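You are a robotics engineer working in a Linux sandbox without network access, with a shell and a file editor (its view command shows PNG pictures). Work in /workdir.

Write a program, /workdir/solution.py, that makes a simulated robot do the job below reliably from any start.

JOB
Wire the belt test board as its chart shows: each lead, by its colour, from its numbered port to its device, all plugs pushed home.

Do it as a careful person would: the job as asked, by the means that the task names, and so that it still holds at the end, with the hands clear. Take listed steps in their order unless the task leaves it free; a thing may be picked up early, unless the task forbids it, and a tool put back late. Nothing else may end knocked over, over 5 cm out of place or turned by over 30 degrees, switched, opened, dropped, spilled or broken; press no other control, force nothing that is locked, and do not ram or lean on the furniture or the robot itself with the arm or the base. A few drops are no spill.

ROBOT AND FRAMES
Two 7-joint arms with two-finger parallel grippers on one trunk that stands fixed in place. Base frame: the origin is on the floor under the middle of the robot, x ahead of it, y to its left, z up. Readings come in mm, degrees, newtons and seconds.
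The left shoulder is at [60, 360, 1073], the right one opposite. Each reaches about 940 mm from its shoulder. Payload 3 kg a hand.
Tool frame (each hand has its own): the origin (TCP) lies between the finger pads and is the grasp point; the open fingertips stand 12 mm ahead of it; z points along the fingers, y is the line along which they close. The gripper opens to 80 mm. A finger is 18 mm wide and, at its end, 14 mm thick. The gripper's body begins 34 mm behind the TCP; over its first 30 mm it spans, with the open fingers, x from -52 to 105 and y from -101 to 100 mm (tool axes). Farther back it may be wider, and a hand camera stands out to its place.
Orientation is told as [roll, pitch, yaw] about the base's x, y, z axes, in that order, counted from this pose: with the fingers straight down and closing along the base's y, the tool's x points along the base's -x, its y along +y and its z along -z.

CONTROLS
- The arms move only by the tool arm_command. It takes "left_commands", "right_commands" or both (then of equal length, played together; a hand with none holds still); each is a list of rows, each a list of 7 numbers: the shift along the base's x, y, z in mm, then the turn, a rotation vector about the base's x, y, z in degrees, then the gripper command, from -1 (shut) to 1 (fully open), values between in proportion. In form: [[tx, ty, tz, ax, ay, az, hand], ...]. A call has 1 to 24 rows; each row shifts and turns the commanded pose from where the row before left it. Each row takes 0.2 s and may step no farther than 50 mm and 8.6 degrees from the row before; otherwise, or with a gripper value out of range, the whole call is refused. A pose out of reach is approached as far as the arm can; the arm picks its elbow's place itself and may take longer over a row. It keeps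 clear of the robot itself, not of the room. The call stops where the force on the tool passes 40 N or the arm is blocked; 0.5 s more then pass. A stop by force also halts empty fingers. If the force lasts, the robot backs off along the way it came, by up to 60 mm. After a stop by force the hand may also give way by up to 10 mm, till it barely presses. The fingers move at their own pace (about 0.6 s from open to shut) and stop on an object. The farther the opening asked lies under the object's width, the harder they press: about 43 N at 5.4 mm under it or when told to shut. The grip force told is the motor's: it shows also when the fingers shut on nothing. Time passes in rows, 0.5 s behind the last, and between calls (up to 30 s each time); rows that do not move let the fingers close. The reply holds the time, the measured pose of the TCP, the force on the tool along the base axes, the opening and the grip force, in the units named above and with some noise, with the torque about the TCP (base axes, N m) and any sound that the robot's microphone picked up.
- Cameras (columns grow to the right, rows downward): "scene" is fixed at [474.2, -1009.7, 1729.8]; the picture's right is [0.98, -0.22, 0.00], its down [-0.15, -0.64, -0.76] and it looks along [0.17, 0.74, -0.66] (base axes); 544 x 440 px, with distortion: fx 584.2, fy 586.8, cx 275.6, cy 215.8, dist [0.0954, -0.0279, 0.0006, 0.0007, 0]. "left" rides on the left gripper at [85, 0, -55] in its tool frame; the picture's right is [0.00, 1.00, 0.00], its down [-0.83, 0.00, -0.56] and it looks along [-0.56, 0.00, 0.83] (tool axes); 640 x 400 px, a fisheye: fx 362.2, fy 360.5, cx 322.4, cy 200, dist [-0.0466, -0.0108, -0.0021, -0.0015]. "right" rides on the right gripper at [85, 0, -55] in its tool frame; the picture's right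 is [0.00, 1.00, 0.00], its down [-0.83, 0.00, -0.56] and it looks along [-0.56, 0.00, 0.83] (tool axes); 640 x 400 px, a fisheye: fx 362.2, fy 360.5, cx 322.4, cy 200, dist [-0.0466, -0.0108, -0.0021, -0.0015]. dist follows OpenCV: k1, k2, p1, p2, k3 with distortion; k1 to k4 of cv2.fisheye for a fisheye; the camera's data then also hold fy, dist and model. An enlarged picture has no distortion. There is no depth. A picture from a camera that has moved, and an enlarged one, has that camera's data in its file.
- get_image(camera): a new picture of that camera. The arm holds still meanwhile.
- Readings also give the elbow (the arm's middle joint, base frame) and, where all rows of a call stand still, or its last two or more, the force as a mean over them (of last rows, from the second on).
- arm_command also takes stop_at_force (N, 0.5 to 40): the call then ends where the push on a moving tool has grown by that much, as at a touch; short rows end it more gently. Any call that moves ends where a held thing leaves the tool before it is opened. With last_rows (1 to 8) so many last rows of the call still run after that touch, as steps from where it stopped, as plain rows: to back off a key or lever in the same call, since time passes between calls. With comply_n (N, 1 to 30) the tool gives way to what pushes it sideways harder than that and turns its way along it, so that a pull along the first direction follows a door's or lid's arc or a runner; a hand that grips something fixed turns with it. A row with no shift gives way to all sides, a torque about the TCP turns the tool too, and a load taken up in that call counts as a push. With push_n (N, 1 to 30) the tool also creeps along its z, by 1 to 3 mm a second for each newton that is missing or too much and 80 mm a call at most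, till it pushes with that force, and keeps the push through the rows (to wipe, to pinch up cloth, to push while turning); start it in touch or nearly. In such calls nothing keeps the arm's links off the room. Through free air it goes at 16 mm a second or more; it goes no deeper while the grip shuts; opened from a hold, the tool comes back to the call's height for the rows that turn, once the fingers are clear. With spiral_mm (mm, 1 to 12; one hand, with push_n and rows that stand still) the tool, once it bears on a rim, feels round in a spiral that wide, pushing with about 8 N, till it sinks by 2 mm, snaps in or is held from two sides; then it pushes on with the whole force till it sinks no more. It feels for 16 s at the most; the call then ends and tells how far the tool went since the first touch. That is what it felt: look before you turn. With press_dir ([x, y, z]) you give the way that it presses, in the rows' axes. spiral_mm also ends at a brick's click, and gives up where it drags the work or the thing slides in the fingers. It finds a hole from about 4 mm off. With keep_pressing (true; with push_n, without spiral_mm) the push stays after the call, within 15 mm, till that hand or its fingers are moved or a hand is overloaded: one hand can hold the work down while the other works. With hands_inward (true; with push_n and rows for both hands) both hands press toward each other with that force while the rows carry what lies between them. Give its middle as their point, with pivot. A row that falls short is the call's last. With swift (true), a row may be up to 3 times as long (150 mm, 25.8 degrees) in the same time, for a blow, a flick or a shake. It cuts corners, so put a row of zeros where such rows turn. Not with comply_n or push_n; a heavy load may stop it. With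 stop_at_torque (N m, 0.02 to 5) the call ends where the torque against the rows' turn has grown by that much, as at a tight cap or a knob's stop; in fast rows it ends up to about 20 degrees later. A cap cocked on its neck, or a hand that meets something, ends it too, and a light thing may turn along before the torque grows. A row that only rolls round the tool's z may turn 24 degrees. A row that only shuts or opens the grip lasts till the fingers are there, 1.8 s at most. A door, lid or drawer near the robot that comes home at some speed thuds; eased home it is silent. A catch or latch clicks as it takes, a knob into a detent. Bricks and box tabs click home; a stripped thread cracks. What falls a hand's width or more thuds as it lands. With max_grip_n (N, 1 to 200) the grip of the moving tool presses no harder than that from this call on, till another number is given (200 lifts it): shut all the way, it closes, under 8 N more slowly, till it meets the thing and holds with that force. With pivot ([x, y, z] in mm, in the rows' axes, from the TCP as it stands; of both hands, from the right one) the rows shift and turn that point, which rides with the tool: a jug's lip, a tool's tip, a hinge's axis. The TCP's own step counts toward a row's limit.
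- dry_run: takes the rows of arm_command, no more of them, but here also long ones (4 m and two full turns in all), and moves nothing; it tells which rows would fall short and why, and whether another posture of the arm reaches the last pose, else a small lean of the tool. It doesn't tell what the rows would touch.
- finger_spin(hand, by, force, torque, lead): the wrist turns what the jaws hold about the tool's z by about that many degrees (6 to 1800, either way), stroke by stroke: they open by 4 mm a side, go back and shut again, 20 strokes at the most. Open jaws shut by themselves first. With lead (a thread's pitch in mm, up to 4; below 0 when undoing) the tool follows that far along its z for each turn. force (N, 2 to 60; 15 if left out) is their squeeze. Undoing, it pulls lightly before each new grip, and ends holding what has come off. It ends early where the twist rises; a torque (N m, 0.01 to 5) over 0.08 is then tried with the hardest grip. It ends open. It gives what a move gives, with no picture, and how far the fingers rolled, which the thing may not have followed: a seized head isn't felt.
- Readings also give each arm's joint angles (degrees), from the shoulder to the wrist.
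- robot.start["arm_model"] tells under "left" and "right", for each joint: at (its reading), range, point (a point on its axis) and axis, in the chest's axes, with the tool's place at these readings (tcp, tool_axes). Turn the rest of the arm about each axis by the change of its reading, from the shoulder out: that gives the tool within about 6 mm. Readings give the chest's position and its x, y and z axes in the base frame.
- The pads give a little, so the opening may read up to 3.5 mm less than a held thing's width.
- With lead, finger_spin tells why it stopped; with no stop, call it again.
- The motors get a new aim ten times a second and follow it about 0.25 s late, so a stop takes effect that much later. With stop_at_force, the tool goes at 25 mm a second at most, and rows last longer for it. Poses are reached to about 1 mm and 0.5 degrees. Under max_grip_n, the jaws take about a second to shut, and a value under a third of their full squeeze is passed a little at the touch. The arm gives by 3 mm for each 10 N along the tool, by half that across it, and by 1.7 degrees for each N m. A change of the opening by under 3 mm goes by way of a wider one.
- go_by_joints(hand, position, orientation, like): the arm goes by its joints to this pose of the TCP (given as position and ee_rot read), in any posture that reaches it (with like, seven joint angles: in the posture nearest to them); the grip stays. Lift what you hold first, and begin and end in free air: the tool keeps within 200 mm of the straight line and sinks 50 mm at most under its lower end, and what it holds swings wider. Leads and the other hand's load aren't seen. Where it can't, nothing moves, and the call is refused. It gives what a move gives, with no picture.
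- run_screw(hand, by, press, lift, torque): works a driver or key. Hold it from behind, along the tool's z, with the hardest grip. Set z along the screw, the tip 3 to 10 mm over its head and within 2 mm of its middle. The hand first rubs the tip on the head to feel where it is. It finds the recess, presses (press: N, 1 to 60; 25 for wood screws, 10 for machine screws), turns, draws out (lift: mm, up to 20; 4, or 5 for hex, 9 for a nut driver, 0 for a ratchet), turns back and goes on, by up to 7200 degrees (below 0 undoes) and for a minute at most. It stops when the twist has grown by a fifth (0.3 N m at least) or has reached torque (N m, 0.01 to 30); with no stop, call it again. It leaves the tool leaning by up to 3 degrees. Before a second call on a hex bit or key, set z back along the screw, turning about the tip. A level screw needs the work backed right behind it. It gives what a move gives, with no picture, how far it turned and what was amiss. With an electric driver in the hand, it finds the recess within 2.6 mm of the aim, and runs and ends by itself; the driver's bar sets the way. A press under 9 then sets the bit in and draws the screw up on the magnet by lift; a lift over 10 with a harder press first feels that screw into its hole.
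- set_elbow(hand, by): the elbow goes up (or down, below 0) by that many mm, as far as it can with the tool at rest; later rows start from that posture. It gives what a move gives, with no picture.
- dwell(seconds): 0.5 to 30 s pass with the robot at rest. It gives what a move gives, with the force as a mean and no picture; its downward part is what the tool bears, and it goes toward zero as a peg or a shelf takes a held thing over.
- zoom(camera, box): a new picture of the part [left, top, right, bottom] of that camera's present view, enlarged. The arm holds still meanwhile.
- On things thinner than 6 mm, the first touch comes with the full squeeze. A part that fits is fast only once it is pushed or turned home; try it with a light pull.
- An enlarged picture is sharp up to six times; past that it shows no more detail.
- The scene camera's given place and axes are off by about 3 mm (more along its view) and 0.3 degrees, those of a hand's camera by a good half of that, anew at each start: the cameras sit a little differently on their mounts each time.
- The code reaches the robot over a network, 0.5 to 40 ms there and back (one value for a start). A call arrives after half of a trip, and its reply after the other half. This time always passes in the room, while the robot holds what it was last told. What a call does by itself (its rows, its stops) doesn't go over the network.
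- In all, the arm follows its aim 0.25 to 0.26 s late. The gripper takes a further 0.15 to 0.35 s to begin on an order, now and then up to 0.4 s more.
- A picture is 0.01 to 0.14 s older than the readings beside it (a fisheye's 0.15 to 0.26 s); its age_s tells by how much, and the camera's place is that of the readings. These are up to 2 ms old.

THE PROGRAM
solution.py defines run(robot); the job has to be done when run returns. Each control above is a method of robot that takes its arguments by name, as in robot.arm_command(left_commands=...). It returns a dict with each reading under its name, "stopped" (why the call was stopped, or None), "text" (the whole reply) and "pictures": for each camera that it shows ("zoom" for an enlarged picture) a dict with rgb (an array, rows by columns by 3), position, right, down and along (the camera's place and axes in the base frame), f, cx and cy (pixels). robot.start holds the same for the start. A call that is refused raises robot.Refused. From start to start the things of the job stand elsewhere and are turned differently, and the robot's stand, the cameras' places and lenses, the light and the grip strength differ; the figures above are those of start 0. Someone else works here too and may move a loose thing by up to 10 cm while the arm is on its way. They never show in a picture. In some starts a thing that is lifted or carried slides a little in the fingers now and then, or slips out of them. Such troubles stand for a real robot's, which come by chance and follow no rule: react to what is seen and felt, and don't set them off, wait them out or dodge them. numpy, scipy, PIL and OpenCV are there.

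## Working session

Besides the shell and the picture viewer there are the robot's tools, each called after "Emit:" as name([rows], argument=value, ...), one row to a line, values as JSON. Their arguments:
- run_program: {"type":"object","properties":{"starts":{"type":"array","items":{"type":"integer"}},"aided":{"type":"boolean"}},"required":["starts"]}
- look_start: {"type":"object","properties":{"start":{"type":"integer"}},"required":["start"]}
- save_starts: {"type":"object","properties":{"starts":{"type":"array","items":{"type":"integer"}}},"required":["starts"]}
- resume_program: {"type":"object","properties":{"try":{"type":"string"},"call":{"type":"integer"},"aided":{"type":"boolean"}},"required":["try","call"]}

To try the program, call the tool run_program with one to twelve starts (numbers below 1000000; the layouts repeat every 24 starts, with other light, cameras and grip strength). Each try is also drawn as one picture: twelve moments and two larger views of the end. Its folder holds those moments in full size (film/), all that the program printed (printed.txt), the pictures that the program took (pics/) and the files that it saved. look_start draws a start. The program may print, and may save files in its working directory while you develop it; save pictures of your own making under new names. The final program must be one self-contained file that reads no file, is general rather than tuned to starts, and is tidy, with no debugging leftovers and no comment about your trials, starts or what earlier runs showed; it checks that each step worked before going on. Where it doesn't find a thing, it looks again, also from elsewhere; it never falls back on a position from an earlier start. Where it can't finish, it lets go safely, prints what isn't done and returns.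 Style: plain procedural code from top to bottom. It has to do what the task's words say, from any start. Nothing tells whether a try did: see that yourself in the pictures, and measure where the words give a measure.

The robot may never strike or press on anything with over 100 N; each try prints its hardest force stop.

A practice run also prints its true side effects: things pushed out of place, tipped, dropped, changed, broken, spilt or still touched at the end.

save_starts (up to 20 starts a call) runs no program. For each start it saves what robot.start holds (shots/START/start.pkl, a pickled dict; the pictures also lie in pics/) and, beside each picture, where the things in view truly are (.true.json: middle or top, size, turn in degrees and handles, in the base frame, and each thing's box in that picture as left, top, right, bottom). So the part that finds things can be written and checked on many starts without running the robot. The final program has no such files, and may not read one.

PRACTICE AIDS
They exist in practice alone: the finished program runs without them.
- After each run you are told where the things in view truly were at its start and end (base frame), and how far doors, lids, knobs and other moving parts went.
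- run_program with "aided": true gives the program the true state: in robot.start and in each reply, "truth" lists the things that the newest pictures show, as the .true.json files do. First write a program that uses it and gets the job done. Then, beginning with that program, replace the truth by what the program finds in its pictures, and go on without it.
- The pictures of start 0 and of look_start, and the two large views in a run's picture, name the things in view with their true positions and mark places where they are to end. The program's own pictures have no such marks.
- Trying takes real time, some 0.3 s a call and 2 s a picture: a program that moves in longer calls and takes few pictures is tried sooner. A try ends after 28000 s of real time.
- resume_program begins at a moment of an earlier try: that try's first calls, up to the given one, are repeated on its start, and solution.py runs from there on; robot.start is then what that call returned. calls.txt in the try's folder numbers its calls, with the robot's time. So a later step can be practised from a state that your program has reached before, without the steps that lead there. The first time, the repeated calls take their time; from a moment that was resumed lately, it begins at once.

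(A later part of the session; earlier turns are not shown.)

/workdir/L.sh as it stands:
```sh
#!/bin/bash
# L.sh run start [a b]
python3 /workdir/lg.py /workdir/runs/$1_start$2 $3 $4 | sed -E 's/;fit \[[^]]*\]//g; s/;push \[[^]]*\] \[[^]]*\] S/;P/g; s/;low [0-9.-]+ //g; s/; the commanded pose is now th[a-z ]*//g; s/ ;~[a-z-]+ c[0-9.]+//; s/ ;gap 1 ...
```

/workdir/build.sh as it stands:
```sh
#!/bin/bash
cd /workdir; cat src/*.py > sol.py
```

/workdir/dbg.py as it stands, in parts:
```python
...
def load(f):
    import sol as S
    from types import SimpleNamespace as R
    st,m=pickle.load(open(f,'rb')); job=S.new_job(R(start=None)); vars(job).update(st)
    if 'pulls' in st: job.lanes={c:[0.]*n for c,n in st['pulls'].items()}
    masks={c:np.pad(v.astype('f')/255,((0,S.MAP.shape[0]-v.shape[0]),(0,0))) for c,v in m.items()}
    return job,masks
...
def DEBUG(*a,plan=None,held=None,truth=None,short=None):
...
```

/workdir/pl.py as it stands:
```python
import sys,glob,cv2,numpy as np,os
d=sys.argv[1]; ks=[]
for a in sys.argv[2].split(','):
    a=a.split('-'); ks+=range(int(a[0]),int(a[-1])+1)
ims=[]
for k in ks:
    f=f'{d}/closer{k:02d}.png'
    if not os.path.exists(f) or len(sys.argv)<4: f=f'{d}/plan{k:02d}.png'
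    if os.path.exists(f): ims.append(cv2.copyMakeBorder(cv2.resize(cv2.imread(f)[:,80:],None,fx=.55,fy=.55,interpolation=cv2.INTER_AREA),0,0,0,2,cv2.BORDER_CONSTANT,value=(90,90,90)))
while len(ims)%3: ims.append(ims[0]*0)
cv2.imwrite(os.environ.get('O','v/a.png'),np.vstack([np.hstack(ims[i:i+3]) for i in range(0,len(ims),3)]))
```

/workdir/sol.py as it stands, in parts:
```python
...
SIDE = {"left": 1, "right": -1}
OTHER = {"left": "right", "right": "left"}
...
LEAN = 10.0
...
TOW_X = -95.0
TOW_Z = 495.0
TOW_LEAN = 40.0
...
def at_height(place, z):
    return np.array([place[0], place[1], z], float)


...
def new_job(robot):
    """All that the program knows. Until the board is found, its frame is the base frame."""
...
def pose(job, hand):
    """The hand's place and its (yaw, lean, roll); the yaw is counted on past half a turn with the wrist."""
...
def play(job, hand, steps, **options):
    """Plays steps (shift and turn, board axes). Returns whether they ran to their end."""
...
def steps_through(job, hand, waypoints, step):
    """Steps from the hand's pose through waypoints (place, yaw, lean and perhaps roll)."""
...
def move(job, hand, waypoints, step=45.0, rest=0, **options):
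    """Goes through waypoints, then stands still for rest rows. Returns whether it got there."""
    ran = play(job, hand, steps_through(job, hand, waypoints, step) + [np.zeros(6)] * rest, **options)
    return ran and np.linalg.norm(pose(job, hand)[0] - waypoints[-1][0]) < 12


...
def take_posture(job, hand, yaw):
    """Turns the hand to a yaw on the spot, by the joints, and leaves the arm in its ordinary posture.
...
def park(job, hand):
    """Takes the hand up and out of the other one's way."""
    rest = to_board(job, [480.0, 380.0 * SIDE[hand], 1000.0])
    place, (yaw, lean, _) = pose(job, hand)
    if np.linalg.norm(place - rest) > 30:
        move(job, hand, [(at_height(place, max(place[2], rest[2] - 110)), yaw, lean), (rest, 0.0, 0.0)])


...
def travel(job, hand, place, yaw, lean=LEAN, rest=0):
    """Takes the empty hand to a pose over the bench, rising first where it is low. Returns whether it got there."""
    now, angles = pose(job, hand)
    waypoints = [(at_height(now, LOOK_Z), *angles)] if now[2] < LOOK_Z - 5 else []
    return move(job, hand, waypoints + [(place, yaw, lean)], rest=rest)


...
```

```bash
cd /workdir && W=260 ./L.sh 028 54
```

```text
1 t=67 R green>pull - c0.4 yaw 0 s-1 w14 b245 at -160,-474 ;HARD n45 in row 11 (right hand): the force on the tool passed its limit at 40 N ( ;gap 3.2
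2 t=107 R blue>pull - c0.3 yaw 22 s-1 w14 b235 at -26,-461 ;gap 3.2
3 t=147 R purple>-255 c0.3 yaw -77 s1 w29 at -110,-51 ;tow 85 0.0 False P N N ;anew purple ;tow 125 0.5 True ;outside [-314. -240. 130.] [ -54. -256. 60.]  0.99 ;P True N N ;anew purple ;tow 45 1.7 True ;outside [-314. -244. 130.] [ -55. -255. 60.]  0.99 ;P Tr
8 t=404 R purple>-84 c0.0 yaw 69 s-1 w23 at -142,71 ;unwind right [ 3. 6. -1. 122. 0. 54. 2.] [ 1. 6. 2. 123. -3. 53. -44.] P
9 t=451 L orange>0 c0.0 yaw -90 s1 w23 at -208,218 ;unwind left [ 6. 8. 7. 120. -0. 55. 13.] [ 3. 8. 11. 121. -5. 53. -48.] ;tow 340 0.1 False P N N ;anew orange ;tow -340 2.0 True ;outside [-314. 16. 130.] [-56. 0. 59.]  0.98 ;P True ;unwind right [107. -70. 
14 t=714 R orange>-345 c0.4 yaw -51 s1 w28 at -101,-390 P
15 t=756 L yellow>84 c3.0 yaw -47 s1 w47 at -92,255 ;unwind left [ 3. 9. 9. 120. -1. 55. 13.] [ 2. 9. 12. 120. -3. 55. -19.] ;tow 414 0.1 False P
16 t=806 L yellow>-175 relay c0.0 yaw 77 s-1 w23 at -160,430 >-160,192,90
17 t=841 R yellow>-175 c0.0 yaw 77 s-1 w23 at -159,187 ;unwind right [ -0. 7. 2. 122. -0. 54. 2.] [ -3. 6. 5. 124. -4. 52. -50.] P
18 t=886 R green>shift - c0.7 yaw 104 s1 w14 b38 at -159,-473 ;unwind right [ 14. 7. -12. 122. 2. 54. 1.] [ 2. 6. 0. 124. -4. 52. -68.] ;gap 2.9 ;shift [ -41. -432. 14.] [ -25. -493. 14.] 1.5
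19 t=922 R green>42 c0.0 yaw 95 s-1 w23 at -190,-443 ;unwind right [ 19. 6. -17. 123. 3. 54. 0.] [ 8. 6. -5. 124. -3. 52. -62.] ;tow -358 0.9 False P
20 t=984 R green>335 relay c0.0 yaw -79 s1 w23 at -166,-322 >-160,272,75
21 t=1024 L green>335 c0.0 yaw 88 s-1 w23 at -156,257 P
22 t=1067 R blue>shift - c0.9 yaw 80 s-1 w14 b47 at 8,-548 ;unwind right [-28. 7. 31. 123. -5. 54. 5.] [ 0. 6. 2. 124. -3. 52. -52.] ;gap 2.9 ;shift [ -59. -488. 14.] [ -75. -544. 14.] 0.0
23 t=1100 R blue>-42 c0.0 yaw 89 s-1 w23 at -68,-509 ;unwind right [ 6. 6. -4. 122. 1. 54. 2.] [ 4. 6. -1. 124. -3. 52. -58.] ;tow -382 0.0 False P
24 t=1164 R blue>210 relay c0.0 yaw -81 s1 w23 at -167,-391 >-172,272,75
25 t=1203 L blue>210 c0.0 yaw 85 s-1 w23 at -175,258 P  1.0 ;inspect green 335 -0.85 true  1.0 ;inspect blue 210 -0.61 true  1.0 ;inspect yellow 84 -0.3 true  1.0 ;inspect green 42 -0.16 true  1.0 ;inspect orange 0 -0.74 true  1.0 ;inspect blue -42 -0.65 true 
```

View /workdir/runs/028_start54/film.png

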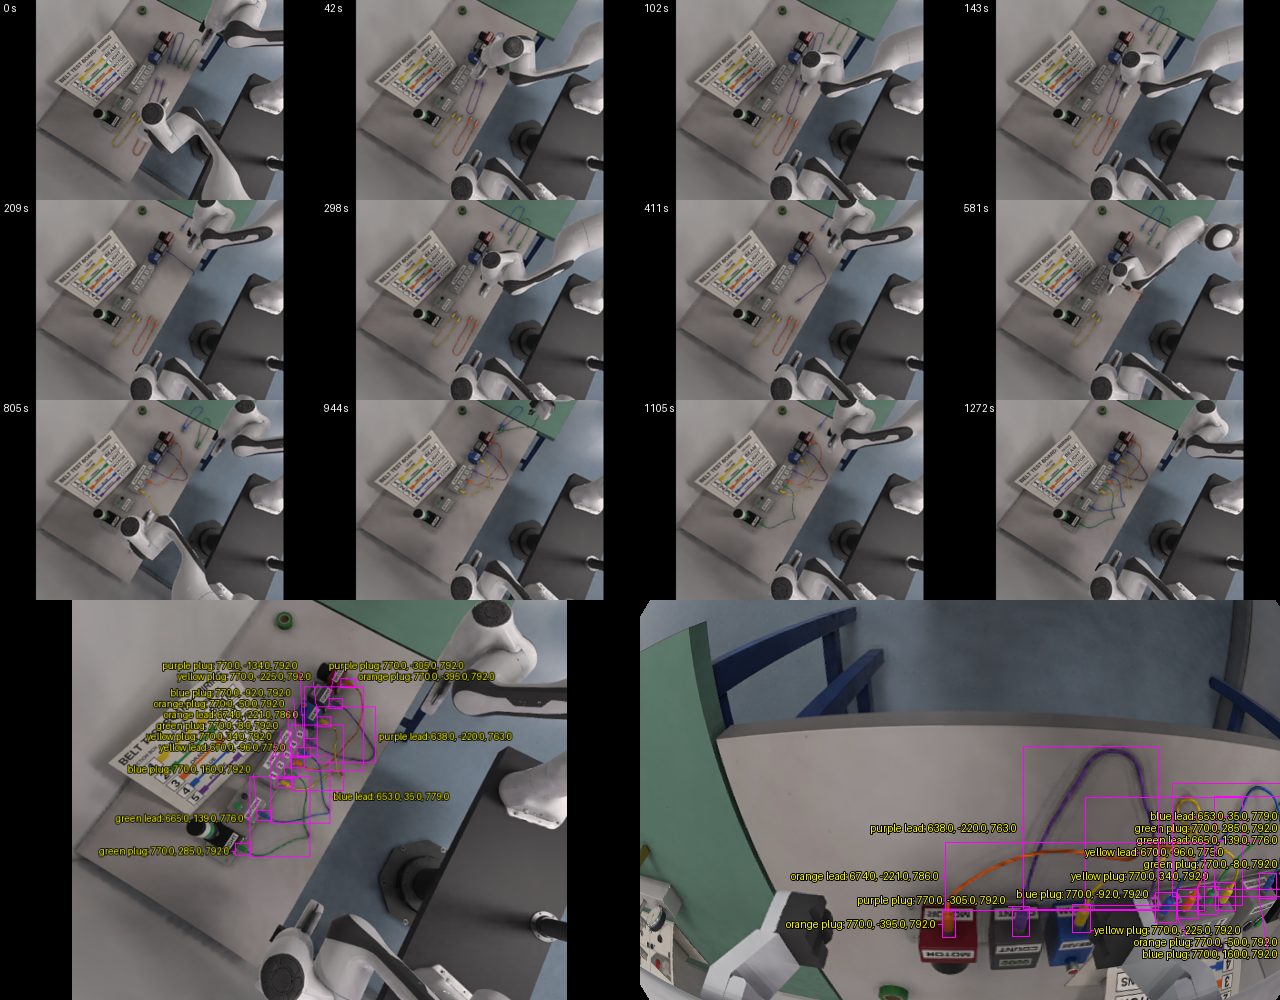

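```bash
cd /workdir && sed -n 1,14p runs/028_start54/log.txt | cut -c1-250; sed -n 40,50p runs/028_start54/calls.txt; echo; grep -h "^lowered" runs/028_*/log.txt | awk '{print $2}' | sort -n | uniq -c | tr '\n' ';'; echo; grep -h "^lowered" runs/028_*/log.txt | tr -d '[]' | awk '{print int($5/2)*2}' | sort -n | uniq -c | tr '\n' ';'; echo; grep -B3 -A3 "^HARD" runs/026_*/log.txt | cut -c1-200 | head -60
```

```text
chart scores [0.97 0.99 0.97 0.99 0.97] [0.73 0.82 0.72 0.73 0.63]
chart scores [0.93 0.91 0.91 0.89 0.93] [0.59 0.42 0.43 0.49 0.44]
leads {'o': 34.4, 'y': 28.6, 'g': 86.6, 'b': 88.4, 'p': 6.3}
plan 1 t=67 real 206 n38 R green>pull - c0.4 yaw 0 s-1 w14 b245 at -160,-474
closer 1 t=79 real 221 n41 R green>pull - c0.3 yaw 2 s-1 w14 b245 at -161,-476
HARD n45 in row 11 (right hand): the force on the tool passed its limit at 40 N (
lowered -0.1 [-0.9 -0.4 -0.1]
shut 3.2 41.6 [-161.2 -476.1   14.2]
carry True None 3.3 [ 0.2 -0.1 -0.3]
leads {'o': 30.3, 'y': 28.6, 'g': 87.0, 'b': 88.5, 'p': 2.3}
plan 2 t=107 real 280 n58 R blue>pull - c0.3 yaw 22 s-1 w14 b235 at -26,-461
closer 2 t=118 real 295 n61 R blue>pull - c0.1 yaw 16 s-1 w14 b235 at -27,-464
lowered -0.2 [-0.1  0.3  0.4]
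shut 3.2 42.0 [ -27.8 -464.9   13.9]
40 79.0 s arm_command
41 79.0 s get_image
42 81.4 s arm_command
43 82.7 s arm_command
44 83.4 s arm_command
45 86.0 s arm_command
46 86.7 s arm_command
47 87.8 s arm_command
48 91.6 s arm_command
49 92.5 s arm_command
50 95.0 s arm_command

      1 -1.0;      3 -0.9;     10 -0.8;     12 -0.7;     19 -0.6;     12 -0.5;      5 -0.4;      1 -0.3;      5 -0.2;      3 -0.1;      7 -0.0;      1 0.0;     12 0.1;     12 0.2;     26 0.3;     26 0.4;      9 0.5;      1 0.6;      3 0.7;      8 0.8;      5 0.9;      1 1.0;     10 1.1;      3 1.2;      2 1.3;      1 1.6;      1 3.2;      1 5.1;      1 6.9;      1 10.2;      1 11.3;      1 11.9;
    195 0;      9 2;
runs/026_start45/log.txt-leads {'g': -11.0}
runs/026_start45/log.txt-plan 28 t=1147 real 2174 n643 R green>shift - c1.1 yaw 33 s1 w14 b47 at -189,-420
runs/026_start45/log.txt-closer 28 t=1152 real 2181 n646 R green>shift - c1.6 yaw 35 s1 w20 b56 at -197,-418
runs/026_start45/log.txt:HARD n651 in row 12 (right hand): the force on the tool passed its limit at 40 N (
runs/026_start45/log.txt-lowered -0.7 [-0.9 -1.8  1.2]
runs/026_start45/log.txt-shut 4.0 25.3 [-197.  -418.5   14.4]
runs/026_start45/log.txt-shift [-122. -526.   14.] [-165. -546.   14.] 2.0
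--
runs/026_start47/log.txt-STOP n308 in row 7 (left hand): the arm was blocked (forearm on something outside) [647.3, 230.2, 836.7] [0.6, -12.2, -106.2]
runs/026_start47/log.txt-carry False stopped in row 7 (left hand): the arm was blocked (forearm on something outside); the commanded pose is now the measured one 13.9 [-0.4 -0.2 -0.7]
runs/026_start47/log.txt-outside [-314.  256.  130.] [-139.  280.   97.]
runs/026_start47/log.txt:HARD n309 in row 2 (left hand): the arm was blocked; the commanded pose is now the
runs/026_start47/log.txt-carry False stopped in row 2 (left hand): the arm was blocked; the commanded pose is now the measured one 13.9 [-0.2 -0.2 -0.2]
runs/026_start47/log.txt-spot (array([-160.,   48.,   14.]), np.float64(-75.0))
runs/026_start47/log.txt-carry True None 13.9 [ 0.4 -0.1 -0.2]
```

```bash
cd /workdir && grep -h "^unwind" runs/028_*/log.txt | tr -d '[]' | awk '{ if ($3>60 || $3<-60 || $4<-10 || $4>25 || $NF!="None") print }' ; python3 pl.py runs/028_start54 3-14
```

```text
unwind right  63.  12. -58. 122.  13.  55.  -2.   9.   7.  -2. 122.   1.  54.   7. None
unwind left  64.  13. -59. 121.  14.  56.  -3.  10.   7.  -3. 121.   1.  54.   6. None
unwind right -101.  -33.  121.  102.   32.   66.    9.  20.  20.  10. 104.  -2.  59.  31. None
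unwind right 107. -70. -83. 117. -67.  89.  45. -33.   8.  36. 122.  -6.  54.   6. None
unwind left  139.  -48. -100.  107.  -48.   73.   56.  -3.  17.  30. 111.  -8.  57.  30. None
```

View /workdir/v/a.png

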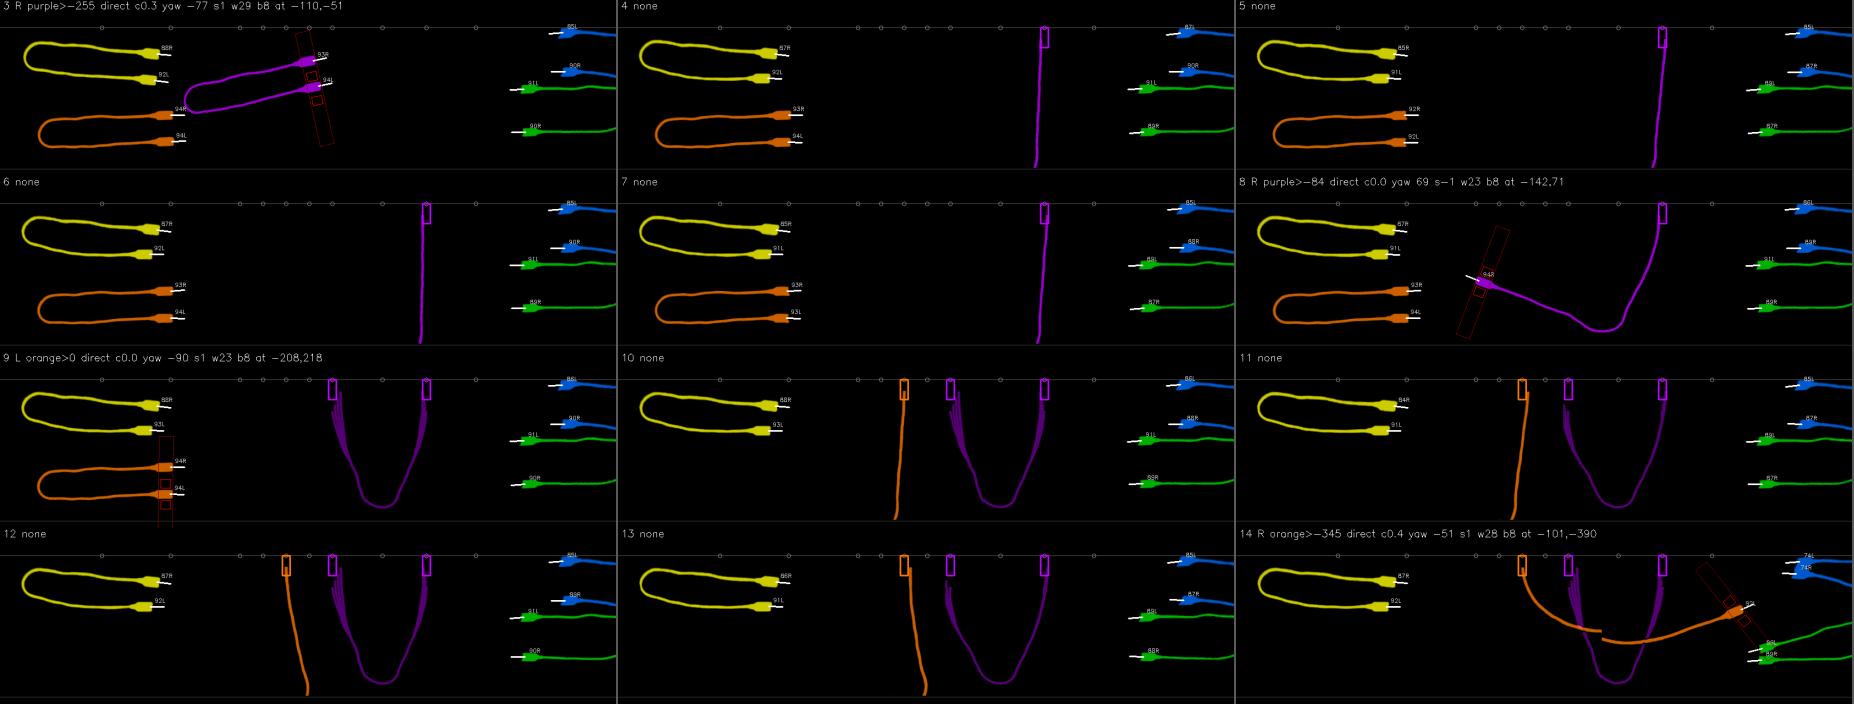

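```bash
cd /workdir && ls shots | head -30 | tr '\n' ' ' && cat > t12.py <<'EOF'
import pickle,numpy as np,glob,re
from scipy.spatial.transform import Rotation as R
st=pickle.load(open('shots/0/start.pkl','rb'))
am=st['arm_model']
print(type(am['left']), am['left'].keys() if hasattr(am['left'],'keys') else '')
def fk(h,q):
    m=am[h]; js=m['joints']
    pts=[np.array(j['point'],float) for j in js]+[np.array(m['tcp'],float)]
    axs=[np.array(j['axis'],float) for j in js]
    for i,j in enumerate(js):
        r=R.from_rotvec(axs[i]*np.radians(q[i]-j['at']))
        for k in range(i+1,len(pts)): pts[k]=pts[i]+r.apply(pts[k]-pts[i])
        for k in range(i+1,len(axs)): axs[k]=r.apply(axs[k])
    return pts[-1]+[0,0,1073],pts[3]+[0,0,1073]
rows=[]
for f in glob.glob('runs/028_*/log.txt'):
    for l in open(f):
        if l.startswith('unwind'):
            h=l.split()[1]; v=[float(x) for x in re.findall(r'-?\d+\.',l)]
            a,b=np.array(v[:7]),np.array(v[7:14])
            P=np.array([fk(h,a+(b-a)*t)[0] for t in np.linspace(0,1,21)]); E=np.array([fk(h,a+(b-a)*t)[1] for t in np.linspace(0,1,21)])
            d=np.linalg.norm(P-P[0],axis=1)
            rows.append((d.max(),f[9:16],h,P[0].round(),(P[d.argmax()]-P[0]).round(),E[0].round(),np.abs(E[:,1]).max().round()))
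for r in sorted(rows,key=lambda r:-r[0])[:8]: print(round(r[0]),*r[1:])
EOF
python3 t12.py
```

```text
0 1 10 11 12 13 14 15 16 17 18 19 2 20 21 22 23 3 4 5 6 7 8 9 <class 'dict'> dict_keys(['at', 'range', 'point', 'axis', 'slides', 'tcp', 'tool_axes'])Traceback (most recent call last):
  File "/workdir/t12.py", line 21, in <module>
    P=np.array([fk(h,a+(b-a)*t)[0] for t in np.linspace(0,1,21)]); E=np.array([fk(h,a+(b-a)*t)[1] for t in np.linspace(0,1,21)])
                ~~^^^^^^^^^^^^^
  File "/workdir/t12.py", line 7, in fk
    m=am[h]; js=m['joints']
                ~^^^^^^^^^^
KeyError: 'joints'
```

```bash
cd /workdir && python3 - <<'EOF'
s=open('t12.py').read()
s=s.replace("js=m['joints']","js=[dict(at=a,point=p,axis=x) for a,p,x in zip(m['at'],m['point'],m['axis'])]")
open('t12.py','w').write(s)
EOF
python3 t12.py
```

```text
<class 'dict'> dict_keys(['at', 'range', 'point', 'axis', 'slides', 'tcp', 'tool_axes'])
335 start54 right [ 604. -339.  990.] [-72. -68. 320.] [ 224. -617. 1190.] 623.0
298 start66 left [607. 110. 992.] [-24.  48. 293.] [ 298.  459. 1274.] 486.0
241 start54 right [609. -53. 995.] [-25.   2. 240.] [ 169. -170. 1315.] 329.0
18 start62 right [ 600. -280.  978.] [  2. -18.   0.] [ 184. -340. 1375.] 348.0
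18 start71 right [ 609. -347.  999.] [ -7.  10. -14.] [ 174. -351. 1379.] 353.0
16 start59 right [ 606. -349.  992.] [-7. 12. -8.] [ 175. -353. 1379.] 356.0
16 start52 right [ 609. -281.  996.] [ -5.  -9. -12.] [ 178. -339. 1377.] 347.0
16 start52 right [ 603. -294.  991.] [ -3.   1. -16.] [ 172. -295. 1373.] 344.0
```

```bash
cd /workdir && cat exp.sh; ls ex | tr '\n' ' '; grep -l set_elbow ex/* ; for s in 55 71 59 54 64 66 69; do echo == $s; grep -E "^(plan|tow|outside|anew)" runs/028_start$s/log.txt | grep -B2 "^outside" | cut -c1-110; done
```

```text
#!/bin/bash
# exp.sh file.py : solution.py = sol.py + experiment
cd /workdir; ./build.sh; (echo "import sys; sys.path.insert(0,'/workdir')"; cat sol.py; echo; cat $1; cat <<EOF

import dbg
_run0 = run
def run(robot): return _run0(dbg.Spy(robot))
EOF
) > solution.py
lift.py lift2.py tow1.py == 55
plan 14 t=666 real 1644 n383 R green>42 direct c0.0 yaw 93 s-1 w23 b8 at -134,-510
tow -328 0.8 True
outside [-314. -585.  130.] [-137. -502.   59.]
== 71
plan 18 t=828 real 1964 n448 R green>42 direct c0.0 yaw 98 s-1 w23 b8 at -132,-514
tow -358 0.9 True
outside [-314. -585.  130.] [-137. -499.   61.]
== 59
anew purple
tow 125 1.3 True
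outside [-314. -234.  130.] [ -56. -256.   60.]
== 54
anew purple
tow 125 0.5 True
outside [-314. -240.  130.] [ -54. -256.   60.]
--
anew purple
tow 45 1.7 True
outside [-314. -244.  130.] [ -55. -255.   60.]
--
anew orange
tow -340 2.0 True
outside [-314.   16.  130.] [-56.   0.  59.]
--
anew orange
tow -380 3.6 True
outside [-314.  -40.  130.] [-55.  -0.  60.]
== 64
anew purple
tow 125 0.5 True
outside [-314. -256.  130.] [ -55. -255.   60.]
--
plan 12 t=597 real 1490 n320 R green>42 direct c0.0 yaw 109 s-1 w23 b8 at -168,-387
tow -348 0.8 True
outside [-314. -585.  130.] [-172. -380.   60.]
== 66
anew orange
tow 380 0.9 True
outside [-314.   13.  130.] [-55.   1.  60.]
--
anew orange
tow 300 1.8 True
outside [-314.   15.  130.] [-56.  -0.  60.]
--
plan 23 t=1080 real 2471 n572 R green>42 relay c0.0 yaw 111 s1 w23 b8 at -19,-522
tow -308 2.5 True
outside [-314. -585.  130.] [ -24. -509.   60.]
== 69
anew orange
tow 380 0.5 True
outside [-314.   16.  130.] [-55.  -0.  59.]
```

```bash
cd /workdir && cat > ex/elbow.py <<'EOF'
def trace(job, hand, waypoints, step, tag):
    steps = steps_through(job, hand, waypoints, step)
    best = None
    for i in range(0, len(steps), 8):
        ok = play(job, hand, steps[i:i + 8])
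        e = job.reading[hand + "_elbow"]
        if best is None or e[1] > best[0][1]:
            best = (e, job.reading[hand + "_joint angles"])
        if not ok:
            break
    DEBUG("  ", tag, ok, "max elbow", np.round(best[0]), np.round(best[1]), "end", np.round(job.reading[hand + "_elbow"]), np.round(job.reading[hand + "_joint angles"]))

def run(robot):
    job = new_job(robot)
    park(job, "right")
    job.origin = np.array([784.0, -50.0, 740.0])
    hand = "left"
    mode = {0: 0, 1: 1}[int(abs(robot.start["left_position"][0] * 10)) % 2] if False else None
    for guard in (False, True):
        for socket, out, side in ((0, 16, 1), (84, 300, 1), (42, 455, -1), (335, 455, -1), (210, 100, -1)):
            park(job, "right")
            travel(job, hand, np.array([-180.0, 290, 250]), 0.0, -3.0)
            take_posture(job, hand, 0.0)
            DEBUG("case", guard, socket, out, side)
            trace(job, hand, [(np.array([-100.0, socket, 125]), 0.0, LEAN)], 45, "to socket")
            outside = np.array([-314.0, out, 130])
            top = np.array([TOW_X, min(socket + side * 340 * 1.17, 475), TOW_Z])
            trace(job, hand, [(outside, 0.0, LEAN)], 16, "out")
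            if guard:
                job.reading = robot.set_elbow(hand=hand, by=200)
                DEBUG("   set", np.round(job.reading[hand + "_elbow"]), np.round(job.reading[hand + "_joint angles"]))
            trace(job, hand, [(at_height(outside + [guard * 14, 0, 0], TOW_Z + 45), 0.0, TOW_LEAN)], 16, "up")
            if guard:
                job.reading = robot.set_elbow(hand=hand, by=200)
                DEBUG("   set", np.round(job.reading[hand + "_elbow"]), np.round(job.reading[hand + "_joint angles"]))
            trace(job, hand, [(top, 0.0, TOW_LEAN)], 12, "top")
            x, run_ = top[0] + 15, top[1] - socket
            fall = [(np.array([x, socket + 0.89 * run_, TOW_Z - 40]), 0.0, TOW_LEAN),
                    (np.array([x, socket + 0.23 * run_, TOW_Z - 12 - 0.6 * abs(run_)]), 0.0, (TOW_LEAN + LEAN) / 2),
                    (np.array([-100.0, socket, 125]), 0.0, LEAN)]
            trace(job, hand, fall, 20, "fall")
EOF
./exp.sh ex/elbow.py
```

```text
(no output)
```

Emit:
run_program(starts=[18], aided=true)

```text
start 18: the program ran to its end; ended at 359 s after 193 calls; force stops 0; side effects: none; picture: runs/029_start18/film.png
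truly, at the start (base frame, mm): yellow lead middle [692.0, 475.0, 743.0]; yellow plug middle [674.0, 333.0, 747.0], turned 3.0 degrees; yellow plug middle [721.0, 335.0, 747.0], turned -178.0 degrees; green lead middle [692.0, -325.0, 744.0]; green plug middle [696.0, -182.0, 747.0], turned 169.0 degrees; green plug middle [743.0, -191.0, 747.0], turned 169.0 degrees; orange lead middle [620.0, 504.0, 743.0]; orange plug middle [582.0, 366.0, 747.0], turned -5.0 degrees; orange plug middle [629.0, 361.0, 747.0], turned 174.0 degrees; blue lead middle [684.0, -221.0, 743.0]; blue plug middle [679.0, -78.0, 747.0], turned 172.0 degrees; blue plug middle [727.0, -84.0, 747.0], turned 171.0 degrees; purple lead middle [676.0, 155.0, 743.0]; purple plug middle [575.0, 53.0, 747.0], turned -35.0 degrees; purple plug middle [614.0, 25.0, 747.0], turned 144.0 degrees
truly, at the end (base frame, mm): yellow lead middle [692.0, 475.0, 743.0]; yellow plug middle [674.0, 333.0, 747.0], turned 3.0 degrees; yellow plug middle [721.0, 335.0, 747.0], turned -178.0 degrees; green lead middle [692.0, -325.0, 744.0]; green plug middle [696.0, -182.0, 747.0], turned 169.0 degrees; green plug middle [743.0, -191.0, 747.0], turned 169.0 degrees; orange lead middle [620.0, 504.0, 743.0]; orange plug middle [582.0, 366.0, 747.0], turned -5.0 degrees; orange plug middle [629.0, 361.0, 747.0], turned 174.0 degrees; blue lead middle [684.0, -221.0, 743.0]; blue plug middle [679.0, -78.0, 747.0], turned 172.0 degrees; blue plug middle [727.0, -84.0, 747.0], turned 171.0 degrees; purple lead middle [676.0, 155.0, 743.0]; purple plug middle [575.0, 53.0, 747.0], turned -35.0 degrees; purple plug middle [614.0, 25.0, 747.0], turned 144.0 degrees; wiring chart middle [1023.0, 47.0, 873.0], turned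 -91.0 degrees
```

```bash
cd /workdir; cat runs/029_start18/log.txt | cut -c1-200
```

```text
unwind left [  4.   8.   8. 120.  -0.  55.  13.] [  4.   8.   8. 120.  -0.  54.  13.] None
case False 0 16 1
   to socket True max elbow [ 301.  217. 1238.] [ 28.  45.   7.  84. -15.  44.  43.] end [ 301.  217. 1238.] [ 28.  45.   7.  84. -15.  44.  43.]
   out True max elbow [ 200.  243. 1345.] [ 37.  19.   7. 128. -21.  26.  62.] end [ 200.  243. 1345.] [ 37.  19.   7. 128. -21.  26.  62.]
   up True max elbow [  53.  344. 1398.] [ 39. -14.  11. 113. -33.  57.  63.] end [  53.  344. 1398.] [ 39. -14.  11. 113. -33.  57.  63.]
   top True max elbow [  53.  388. 1400.] [ 32. -18. -14. 125. -26.  36.  34.] end [ 106.  379. 1397.] [ 31.  -8. -29. 118.  -9.  29.   8.]
   fall True max elbow [ 149.  338. 1387.] [ 33.   2. -23. 119. -14.  24.  21.] end [ 280.  184. 1238.] [41. 45. -9. 85.  1. 42. 35.]
unwind left [ 24.   8. -12. 120.   3.  54.  10.] [  8.   8.   5. 120.   0.  54.  12.] None
case False 84 300 1
   to socket True max elbow [ 299.  251. 1271.] [ 22.  38.   7.  97. -15.  37.  39.] end [ 299.  251. 1271.] [ 22.  38.   7.  97. -15.  37.  39.]
   out True max elbow [ 146.  340. 1388.] [  9.   1.   5. 158. -11.  11.  24.] end [ 146.  340. 1388.] [  9.   1.   5. 158. -11.  11.  24.]
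   up True max elbow [-101.  381. 1358.] [ 10. -44.   6. 145.  -8.  42.  20.] end [-106.  380. 1354.] [ 10. -45.   7. 142.  -8.  44.  20.]
   top True max elbow [  26.  381. 1397.] [  9. -21.  -9. 129.  -6.  31.   3.] end [ 102.  375. 1398.] [ 11.  -7. -17. 118.   5.  30. -10.]
   fall True max elbow [ 147.  354. 1388.] [ 14.   1.  -9. 122.  -8.  22.  11.] end [ 283.  236. 1275.] [29. 38. -1. 98. -8. 36. 35.]
unwind left [ 13.   8.  -0. 120.   1.  54.  11.] [  5.   8.   8. 120.  -0.  55.  13.] None
case False 42 455 -1
   to socket True max elbow [ 302.  236. 1257.] [ 26.  41.   7.  92. -15.  39.  41.] end [ 302.  236. 1257.] [ 26.  41.   7.  92. -15.  39.  41.]
   out True max elbow [ 142.  368. 1389.] [ -8.  -0.   2. 160.   6.  10. -11.] end [ 142.  368. 1389.] [ -8.  -0.   2. 160.   6.  10. -11.]
   up True max elbow [   7.  351. 1395.] [ -8. -24.   1. 162.   6.  22. -12.] end [-117.  335. 1348.] [ -8. -48.   0. 144.   8.  44. -12.]
short 104.3 [639.7, -225.7, 1245.6] [481.4, -379.5, 1001.6] left hand out of reach, approached as far as the arm can: row 1 (row 1: the arm is stretched; short by 12.0 mm and 0.0 degrees)
   top False max elbow [ 179.  329. 1374.] [-26.  14.  77.  97. -51.  59.  66.] end [ 242.  119. 1196.] [ 44.  56.  36.  22. -63.  82.  54.]
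short 105.0 [640.4, -225.9, 1244.2] [481.1, -379.9, 1001.5] left hand out of reach, approached as far as the arm can: row 1 (row 1: the arm is stretched; short by 18.0 mm and 0.0 degrees)
   fall False max elbow [ 247.  122. 1206.] [ 43.  54.  36.  26. -63.  81.  56.] end [ 247.  122. 1206.] [ 43.  54.  36.  26. -63.  81.  56.]
unwind left [-25.  10.  39. 120.  -7.  55.  17.] [  4.   8.   9. 120.  -0.  54.  13.] None
case False 335 455 -1
   to socket True max elbow [ 276.  344. 1319.] [  2.  26.   4. 118.  -7.  26.  12.] end [ 276.  344. 1319.] [  2.  26.   4. 118.  -7.  26.  12.]
   out True max elbow [ 144.  367. 1390.] [-11.  -0.   5. 160.   6.  10. -12.] end [ 144.  367. 1390.] [-11.  -0.   5. 160.   6.  10. -12.]
   up True max elbow [   8.  346. 1396.] [ -9. -24.   4. 163.   8.  22. -12.] end [-115.  328. 1348.] [-10. -47.   2. 144.   9.  44. -12.]
   top True max elbow [ 214.  327. 1360.] [-15.  19.  62.  91. -53.  57.  62.] end [ 277.  260. 1293.] [ 10.  37.  52.  66. -64.  69.  63.]
   fall True max elbow [ 286.  479. 1277.] [-42.  42.  51. 114. -54.  39.  42.] end [ 286.  479. 1277.] [-42.  42.  51. 114. -54.  39.  42.]
unwind left [-58.  27.  76. 119. -30.  60.  33.] [-10.   8.  23. 120.  -3.  55.  14.] None
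case False 210 100 -1
   to socket True max elbow [ 291.  326. 1302.] [  2.  32.  16. 110. -22.  31.  33.] end [ 291.  326. 1302.] [  2.  32.  16. 110. -22.  31.  33.]
   out True max elbow [ 240.  308. 1341.] [ 10.  21.  16. 128. -24.  25.  46.] end [ 190.  292. 1364.] [ 18.  13.  18. 139. -27.  22.  60.]
   up True max elbow [ -21.  359. 1391.] [ 19. -27.  20. 126. -20.  50.  49.] end [ -21.  359. 1391.] [ 19. -27.  20. 126. -20.  50.  49.]
short 169.3 [664.7, -205.8, 1240.8] [481.1, -379.6, 1001.8] left hand out of reach, approached as far as the arm can: row 4 (row 4: the arm is stretched; short by 6.0 mm and 0.0 degrees)
   top False max elbow [  68.  317. 1396.] [ 15.  -9.  28. 110. -29.  51.  57.] end [ 254.  138. 1209.] [ 42.  52.  25.  28. -52.  78.  54.]
   fall True max elbow [ 306.  368. 1293.] [-12.  36.  32. 109. -37.  35.  43.] end [ 306.  368. 1293.] [-12.  36.  32. 109. -37.  35.  43.]
unwind left [-32.  12.  46. 120.  -9.  54.  19.] [  3.   8.  10. 121.  -1.  54.  13.] None
case True 0 16 1
   to socket True max elbow [ 306.  219. 1237.] [ 28.  45.   8.  84. -16.  44.  44.] end [ 306.  219. 1237.] [ 28.  45.   8.  84. -16.  44.  44.]
   out True max elbow [ 199.  245. 1345.] [ 36.  19.   8. 128. -21.  26.  62.] end [ 199.  245. 1345.] [ 36.  19.   8. 128. -21.  26.  62.]
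   set [ 200.  247. 1343.] [ 36.  19.   8. 128. -21.  27.  62.]
   up True max elbow [  61.  339. 1401.] [ 37. -12.  12. 112. -33.  56.  62.] end [  61.  339. 1401.] [ 37. -12.  12. 112. -33.  56.  62.]
   set [  61.  339. 1401.] [ 37. -12.  12. 112. -33.  56.  62.]
   top True max elbow [  80.  386. 1397.] [ 29. -13. -21. 122. -17.  31.  18.] end [ 103.  378. 1397.] [ 29.  -8. -27. 118.  -8.  30.   7.]
   fall True max elbow [ 158.  330. 1382.] [ 32.   3. -20. 118. -15.  24.  24.] end [ 282.  187. 1240.] [40. 45. -7. 85. -2. 42. 37.]
unwind left [ 22.   8. -10. 120.   3.  55.  10.] [  6.   8.   6. 120.  -0.  55.  12.] None
case True 84 300 1
   to socket True max elbow [ 293.  252. 1271.] [ 22.  38.   7.  98. -14.  36.  38.] end [ 293.  252. 1271.] [ 22.  38.   7.  98. -14.  36.  38.]
   out True max elbow [ 145.  342. 1388.] [ 10.   1.   4. 158. -13.  12.  26.] end [ 145.  342. 1388.] [ 10.   1.   4. 158. -13.  12.  26.]
   set [ 145.  340. 1390.] [ 10.   1.   4. 158. -13.  12.  26.]
   up True max elbow [ -93.  381. 1362.] [ 11. -43.   5. 141.  -9.  43.  20.] end [ -93.  381. 1362.] [ 11. -43.   5. 141.  -9.  43.  20.]
   set [ -93.  381. 1362.] [ 11. -43.   5. 141.  -9.  43.  20.]
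   top True max elbow [ -30.  380. 1387.] [ 10. -32.  -3. 136.  -9.  36.  12.] end [ 106.  378. 1395.] [ 12.  -7. -18. 118.   4.  30.  -9.]
   fall True max elbow [ 141.  359. 1390.] [ 15.   0. -11. 121.  -6.  22.   9.] end [ 286.  235. 1274.] [29. 38. -1. 98. -8. 36. 34.]
unwind left [ 13.   8.  -1. 120.   1.  54.  11.] [  6.   8.   6. 120.  -0.  54.  12.] None
case True 42 455 -1
   to socket True max elbow [ 298.  235. 1255.] [ 25.  41.   7.  92. -15.  40.  42.] end [ 298.  235. 1255.] [ 25.  41.   7.  92. -15.  40.  42.]
   out True max elbow [ 142.  367. 1388.] [ -9.   0.   4. 160.   8.  10. -13.] end [ 142.  367. 1388.] [ -9.   0.   4. 160.   8.  10. -13.]
   set [ 142.  367. 1388.] [-10.   0.   4. 160.   7.  10. -13.]
   up True max elbow [  17.  349. 1397.] [ -9. -23.   3. 162.   8.  22. -13.] end [-101.  334. 1355.] [ -9. -44.   2. 142.   9.  43. -12.]
   set [-101.  334. 1355.] [ -9. -44.   2. 142.   9.  43. -12.]
short 284.0 [644.5, -219.8, 1242.5] [481.2, -379.6, 1001.7] left hand out of reach, approached as far as the arm can: row 1 (row 1: the arm is stretched; short by 12.0 mm and 0.0 degrees)
   top False max elbow [ 196.  325. 1368.] [-20.  17.  73.  94. -53.  61.  66.] end [ 254.  141. 1216.] [ 37.  54.  49.  30. -73.  83.  58.]
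short 285.1 [643.7, -222.5, 1242.1] [481.1, -379.9, 1001.6] left hand out of reach, approached as far as the arm can: row 1 (row 1: the arm is stretched; short by 16.0 mm and 0.0 degrees)
   fall False max elbow [ 244.  121. 1198.] [ 42.  57.  44.  22. -71.  83.  55.] end [ 244.  121. 1198.] [ 42.  57.  44.  22. -71.  83.  55.]
unwind left [-52.  20.  67. 119. -20.  57.  26.] [ -4.   8.  16. 120.  -2.  55.  14.] None
case True 335 455 -1
   to socket True max elbow [ 276.  358. 1316.] [ -3.  27.  10. 118. -12.  26.  16.] end [ 276.  358. 1316.] [ -3.  27.  10. 118. -12.  26.  16.]
   out True max elbow [ 208.  373. 1362.] [-11.  13.  11. 141.  -8.  17.   8.] end [ 140.  370. 1392.] [-18.  -1.  12. 160.   6.  11. -11.]
   set [ 140.  370. 1392.] [-18.  -1.  12. 160.   6.  11. -11.]
   up True max elbow [  14.  336. 1394.] [-14. -23.   9. 161.  13.  24. -17.] end [ -98.  313. 1354.] [-14. -45.   5. 143.  13.  43. -16.]
   set [-100.  314. 1353.] [-14. -46.   5. 143.  13.  43. -15.]
   top True max elbow [ 227.  331. 1352.] [-16.  22.  66.  89. -56.  59.  64.] end [ 278.  266. 1297.] [  7.  38.  56.  67. -65.  69.  63.]
   fall True max elbow [ 286.  491. 1266.] [-45.  44.  55. 113. -58.  42.  43.] end [ 286.  491. 1266.] [-45.  44.  55. 113. -58.  42.  43.]
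unwind left [-59.  31.  78. 118. -34.  62.  36.] [-10.   9.  23. 120.  -4.  55.  15.] None
case True 210 100 -1
   to socket True max elbow [ 294.  327. 1299.] [  2.  32.  16. 110. -22.  31.  34.] end [ 294.  327. 1299.] [  2.  32.  16. 110. -22.  31.  34.]
   out True max elbow [ 237.  309. 1340.] [ 10.  20.  16. 128. -24.  25.  46.] end [ 190.  294. 1364.] [ 18.  13.  18. 139. -26.  22.  58.]
   set [ 190.  294. 1364.] [ 17.  13.  18. 139. -26.  22.  58.]
   up True max elbow [  -8.  351. 1394.] [ 18. -24.  21. 124. -21.  49.  49.] end [  -8.  351. 1394.] [ 18. -24.  21. 124. -21.  49.  49.]
   set [  -8.  351. 1394.] [ 18. -24.  21. 124. -21.  49.  49.]
short 351.3 [666.9, -206.9, 1237.8] [481.2, -379.7, 1001.6] left hand out of reach, approached as far as the arm can: row 4 (row 4: the arm is stretched; short by 13.0 mm and 0.0 degrees)
   top False max elbow [  80.  316. 1396.] [ 15.  -7.  28. 108. -31.  52.  58.] end [ 255.  130. 1197.] [ 43.  54.  23.  24. -51.  78.  52.]
   fall True max elbow [ 295.  345. 1295.] [ -5.  33.  24. 110. -29.  32.  38.] end [ 295.  345. 1295.] [ -5.  33.  24. 110. -29.  32.  38.]
```

```bash
cd /workdir && python3 - <<'EOF'
s=open('ex/elbow.py').read()
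a=s.index('def run(robot)')
s=s[:a]+'''def run(robot):
    job = new_job(robot)
    park(job, "right")
    for guard in (False, True):
        for hand, y0, socket, out, side, span in (("left", -50, 335, 455, -1, 340), ("left", 100, 0, 15, 1, 380), ("left", 0, 0, 15, 1, 380), ("right", -50, 0, 16, -1, 380), ("right", -50, 42, -585, -1, 380)):
            job.origin = np.array([784.0, y0, 740.0])
            park(job, OTHER[hand])
            travel(job, hand, np.array([-180.0, SIDE[hand] * 290, 250]), 0.0, -3.0)
            take_posture(job, hand, 0.0)
            DEBUG("case", guard, hand, y0, socket, out, side)
            move(job, hand, [(np.array([-100.0, socket, 125]), 0.0, LEAN)])
            outside = np.array([-314.0, out, 130])
            top = np.array([TOW_X, min(socket + side * span * 1.17, 475), TOW_Z])
            move(job, hand, [(outside, 0.0, LEAN), (at_height(outside, TOW_Z + 45), 0.0, TOW_LEAN)], step=30)
            trace(job, hand, [(top, 0.0, TOW_LEAN)], 20, "top")
            if guard:
                t, p = job.reading["t"], pose(job, hand)
                job.reading = robot.set_elbow(hand=hand, by=200)
                DEBUG("   set", np.round(job.reading[hand + "_elbow"]), np.round(job.reading[hand + "_joint angles"]), round(job.reading["t"] - t, 1), (pose(job, hand)[0] - p[0]).round(1), job.reading["stopped"])
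            x, run_ = top[0] + 15, top[1] - socket
            fall = [(np.array([x, socket + 0.89 * run_, TOW_Z - 40]), 0.0, TOW_LEAN),
                    (np.array([x, socket + 0.23 * run_, TOW_Z - 12 - 0.6 * abs(run_)]), 0.0, (TOW_LEAN + LEAN) / 2),
                    (np.array([-100.0, socket, 125]), 0.0, LEAN)]
            trace(job, hand, fall, 20, "fall")
            trace(job, hand, [(np.array([-180.0, 0, 250]), 0.0, -3.0)], 45, "survey")
'''
s=s.replace("e[1] > best[0][1]","abs(e[1]) > abs(best[0][1])")
open('ex/elbow.py','w').write(s)
EOF
./exp.sh ex/elbow.py
```

```text
(no output)
```

Emit:
run_program(starts=[18], aided=true)

```text
start 18: the program ran to its end; ended at 302 s after 139 calls; force stops 0; side effects: none; picture: runs/030_start18/film.png
truly, at the start (base frame, mm): yellow lead middle [692.0, 475.0, 743.0]; yellow plug middle [674.0, 333.0, 747.0], turned 3.0 degrees; yellow plug middle [721.0, 335.0, 747.0], turned -178.0 degrees; green lead middle [692.0, -325.0, 744.0]; green plug middle [696.0, -182.0, 747.0], turned 169.0 degrees; green plug middle [743.0, -191.0, 747.0], turned 169.0 degrees; orange lead middle [620.0, 504.0, 743.0]; orange plug middle [582.0, 366.0, 747.0], turned -5.0 degrees; orange plug middle [629.0, 361.0, 747.0], turned 174.0 degrees; blue lead middle [684.0, -221.0, 743.0]; blue plug middle [679.0, -78.0, 747.0], turned 172.0 degrees; blue plug middle [727.0, -84.0, 747.0], turned 171.0 degrees; purple lead middle [676.0, 155.0, 743.0]; purple plug middle [575.0, 53.0, 747.0], turned -35.0 degrees; purple plug middle [614.0, 25.0, 747.0], turned 144.0 degrees
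truly, at the end (base frame, mm): yellow lead middle [692.0, 475.0, 743.0]; yellow plug middle [674.0, 333.0, 747.0], turned 3.0 degrees; yellow plug middle [721.0, 335.0, 747.0], turned -178.0 degrees; green lead middle [692.0, -325.0, 744.0]; green plug middle [696.0, -182.0, 747.0], turned 169.0 degrees; green plug middle [743.0, -191.0, 747.0], turned 169.0 degrees; orange lead middle [620.0, 504.0, 743.0]; orange plug middle [582.0, 366.0, 747.0], turned -5.0 degrees; orange plug middle [629.0, 361.0, 747.0], turned 174.0 degrees; blue lead middle [684.0, -221.0, 743.0]; blue plug middle [679.0, -78.0, 747.0], turned 172.0 degrees; blue plug middle [727.0, -84.0, 747.0], turned 171.0 degrees; purple lead middle [676.0, 155.0, 743.0]; purple plug middle [575.0, 53.0, 747.0], turned -35.0 degrees; purple plug middle [614.0, 25.0, 747.0], turned 144.0 degrees
```

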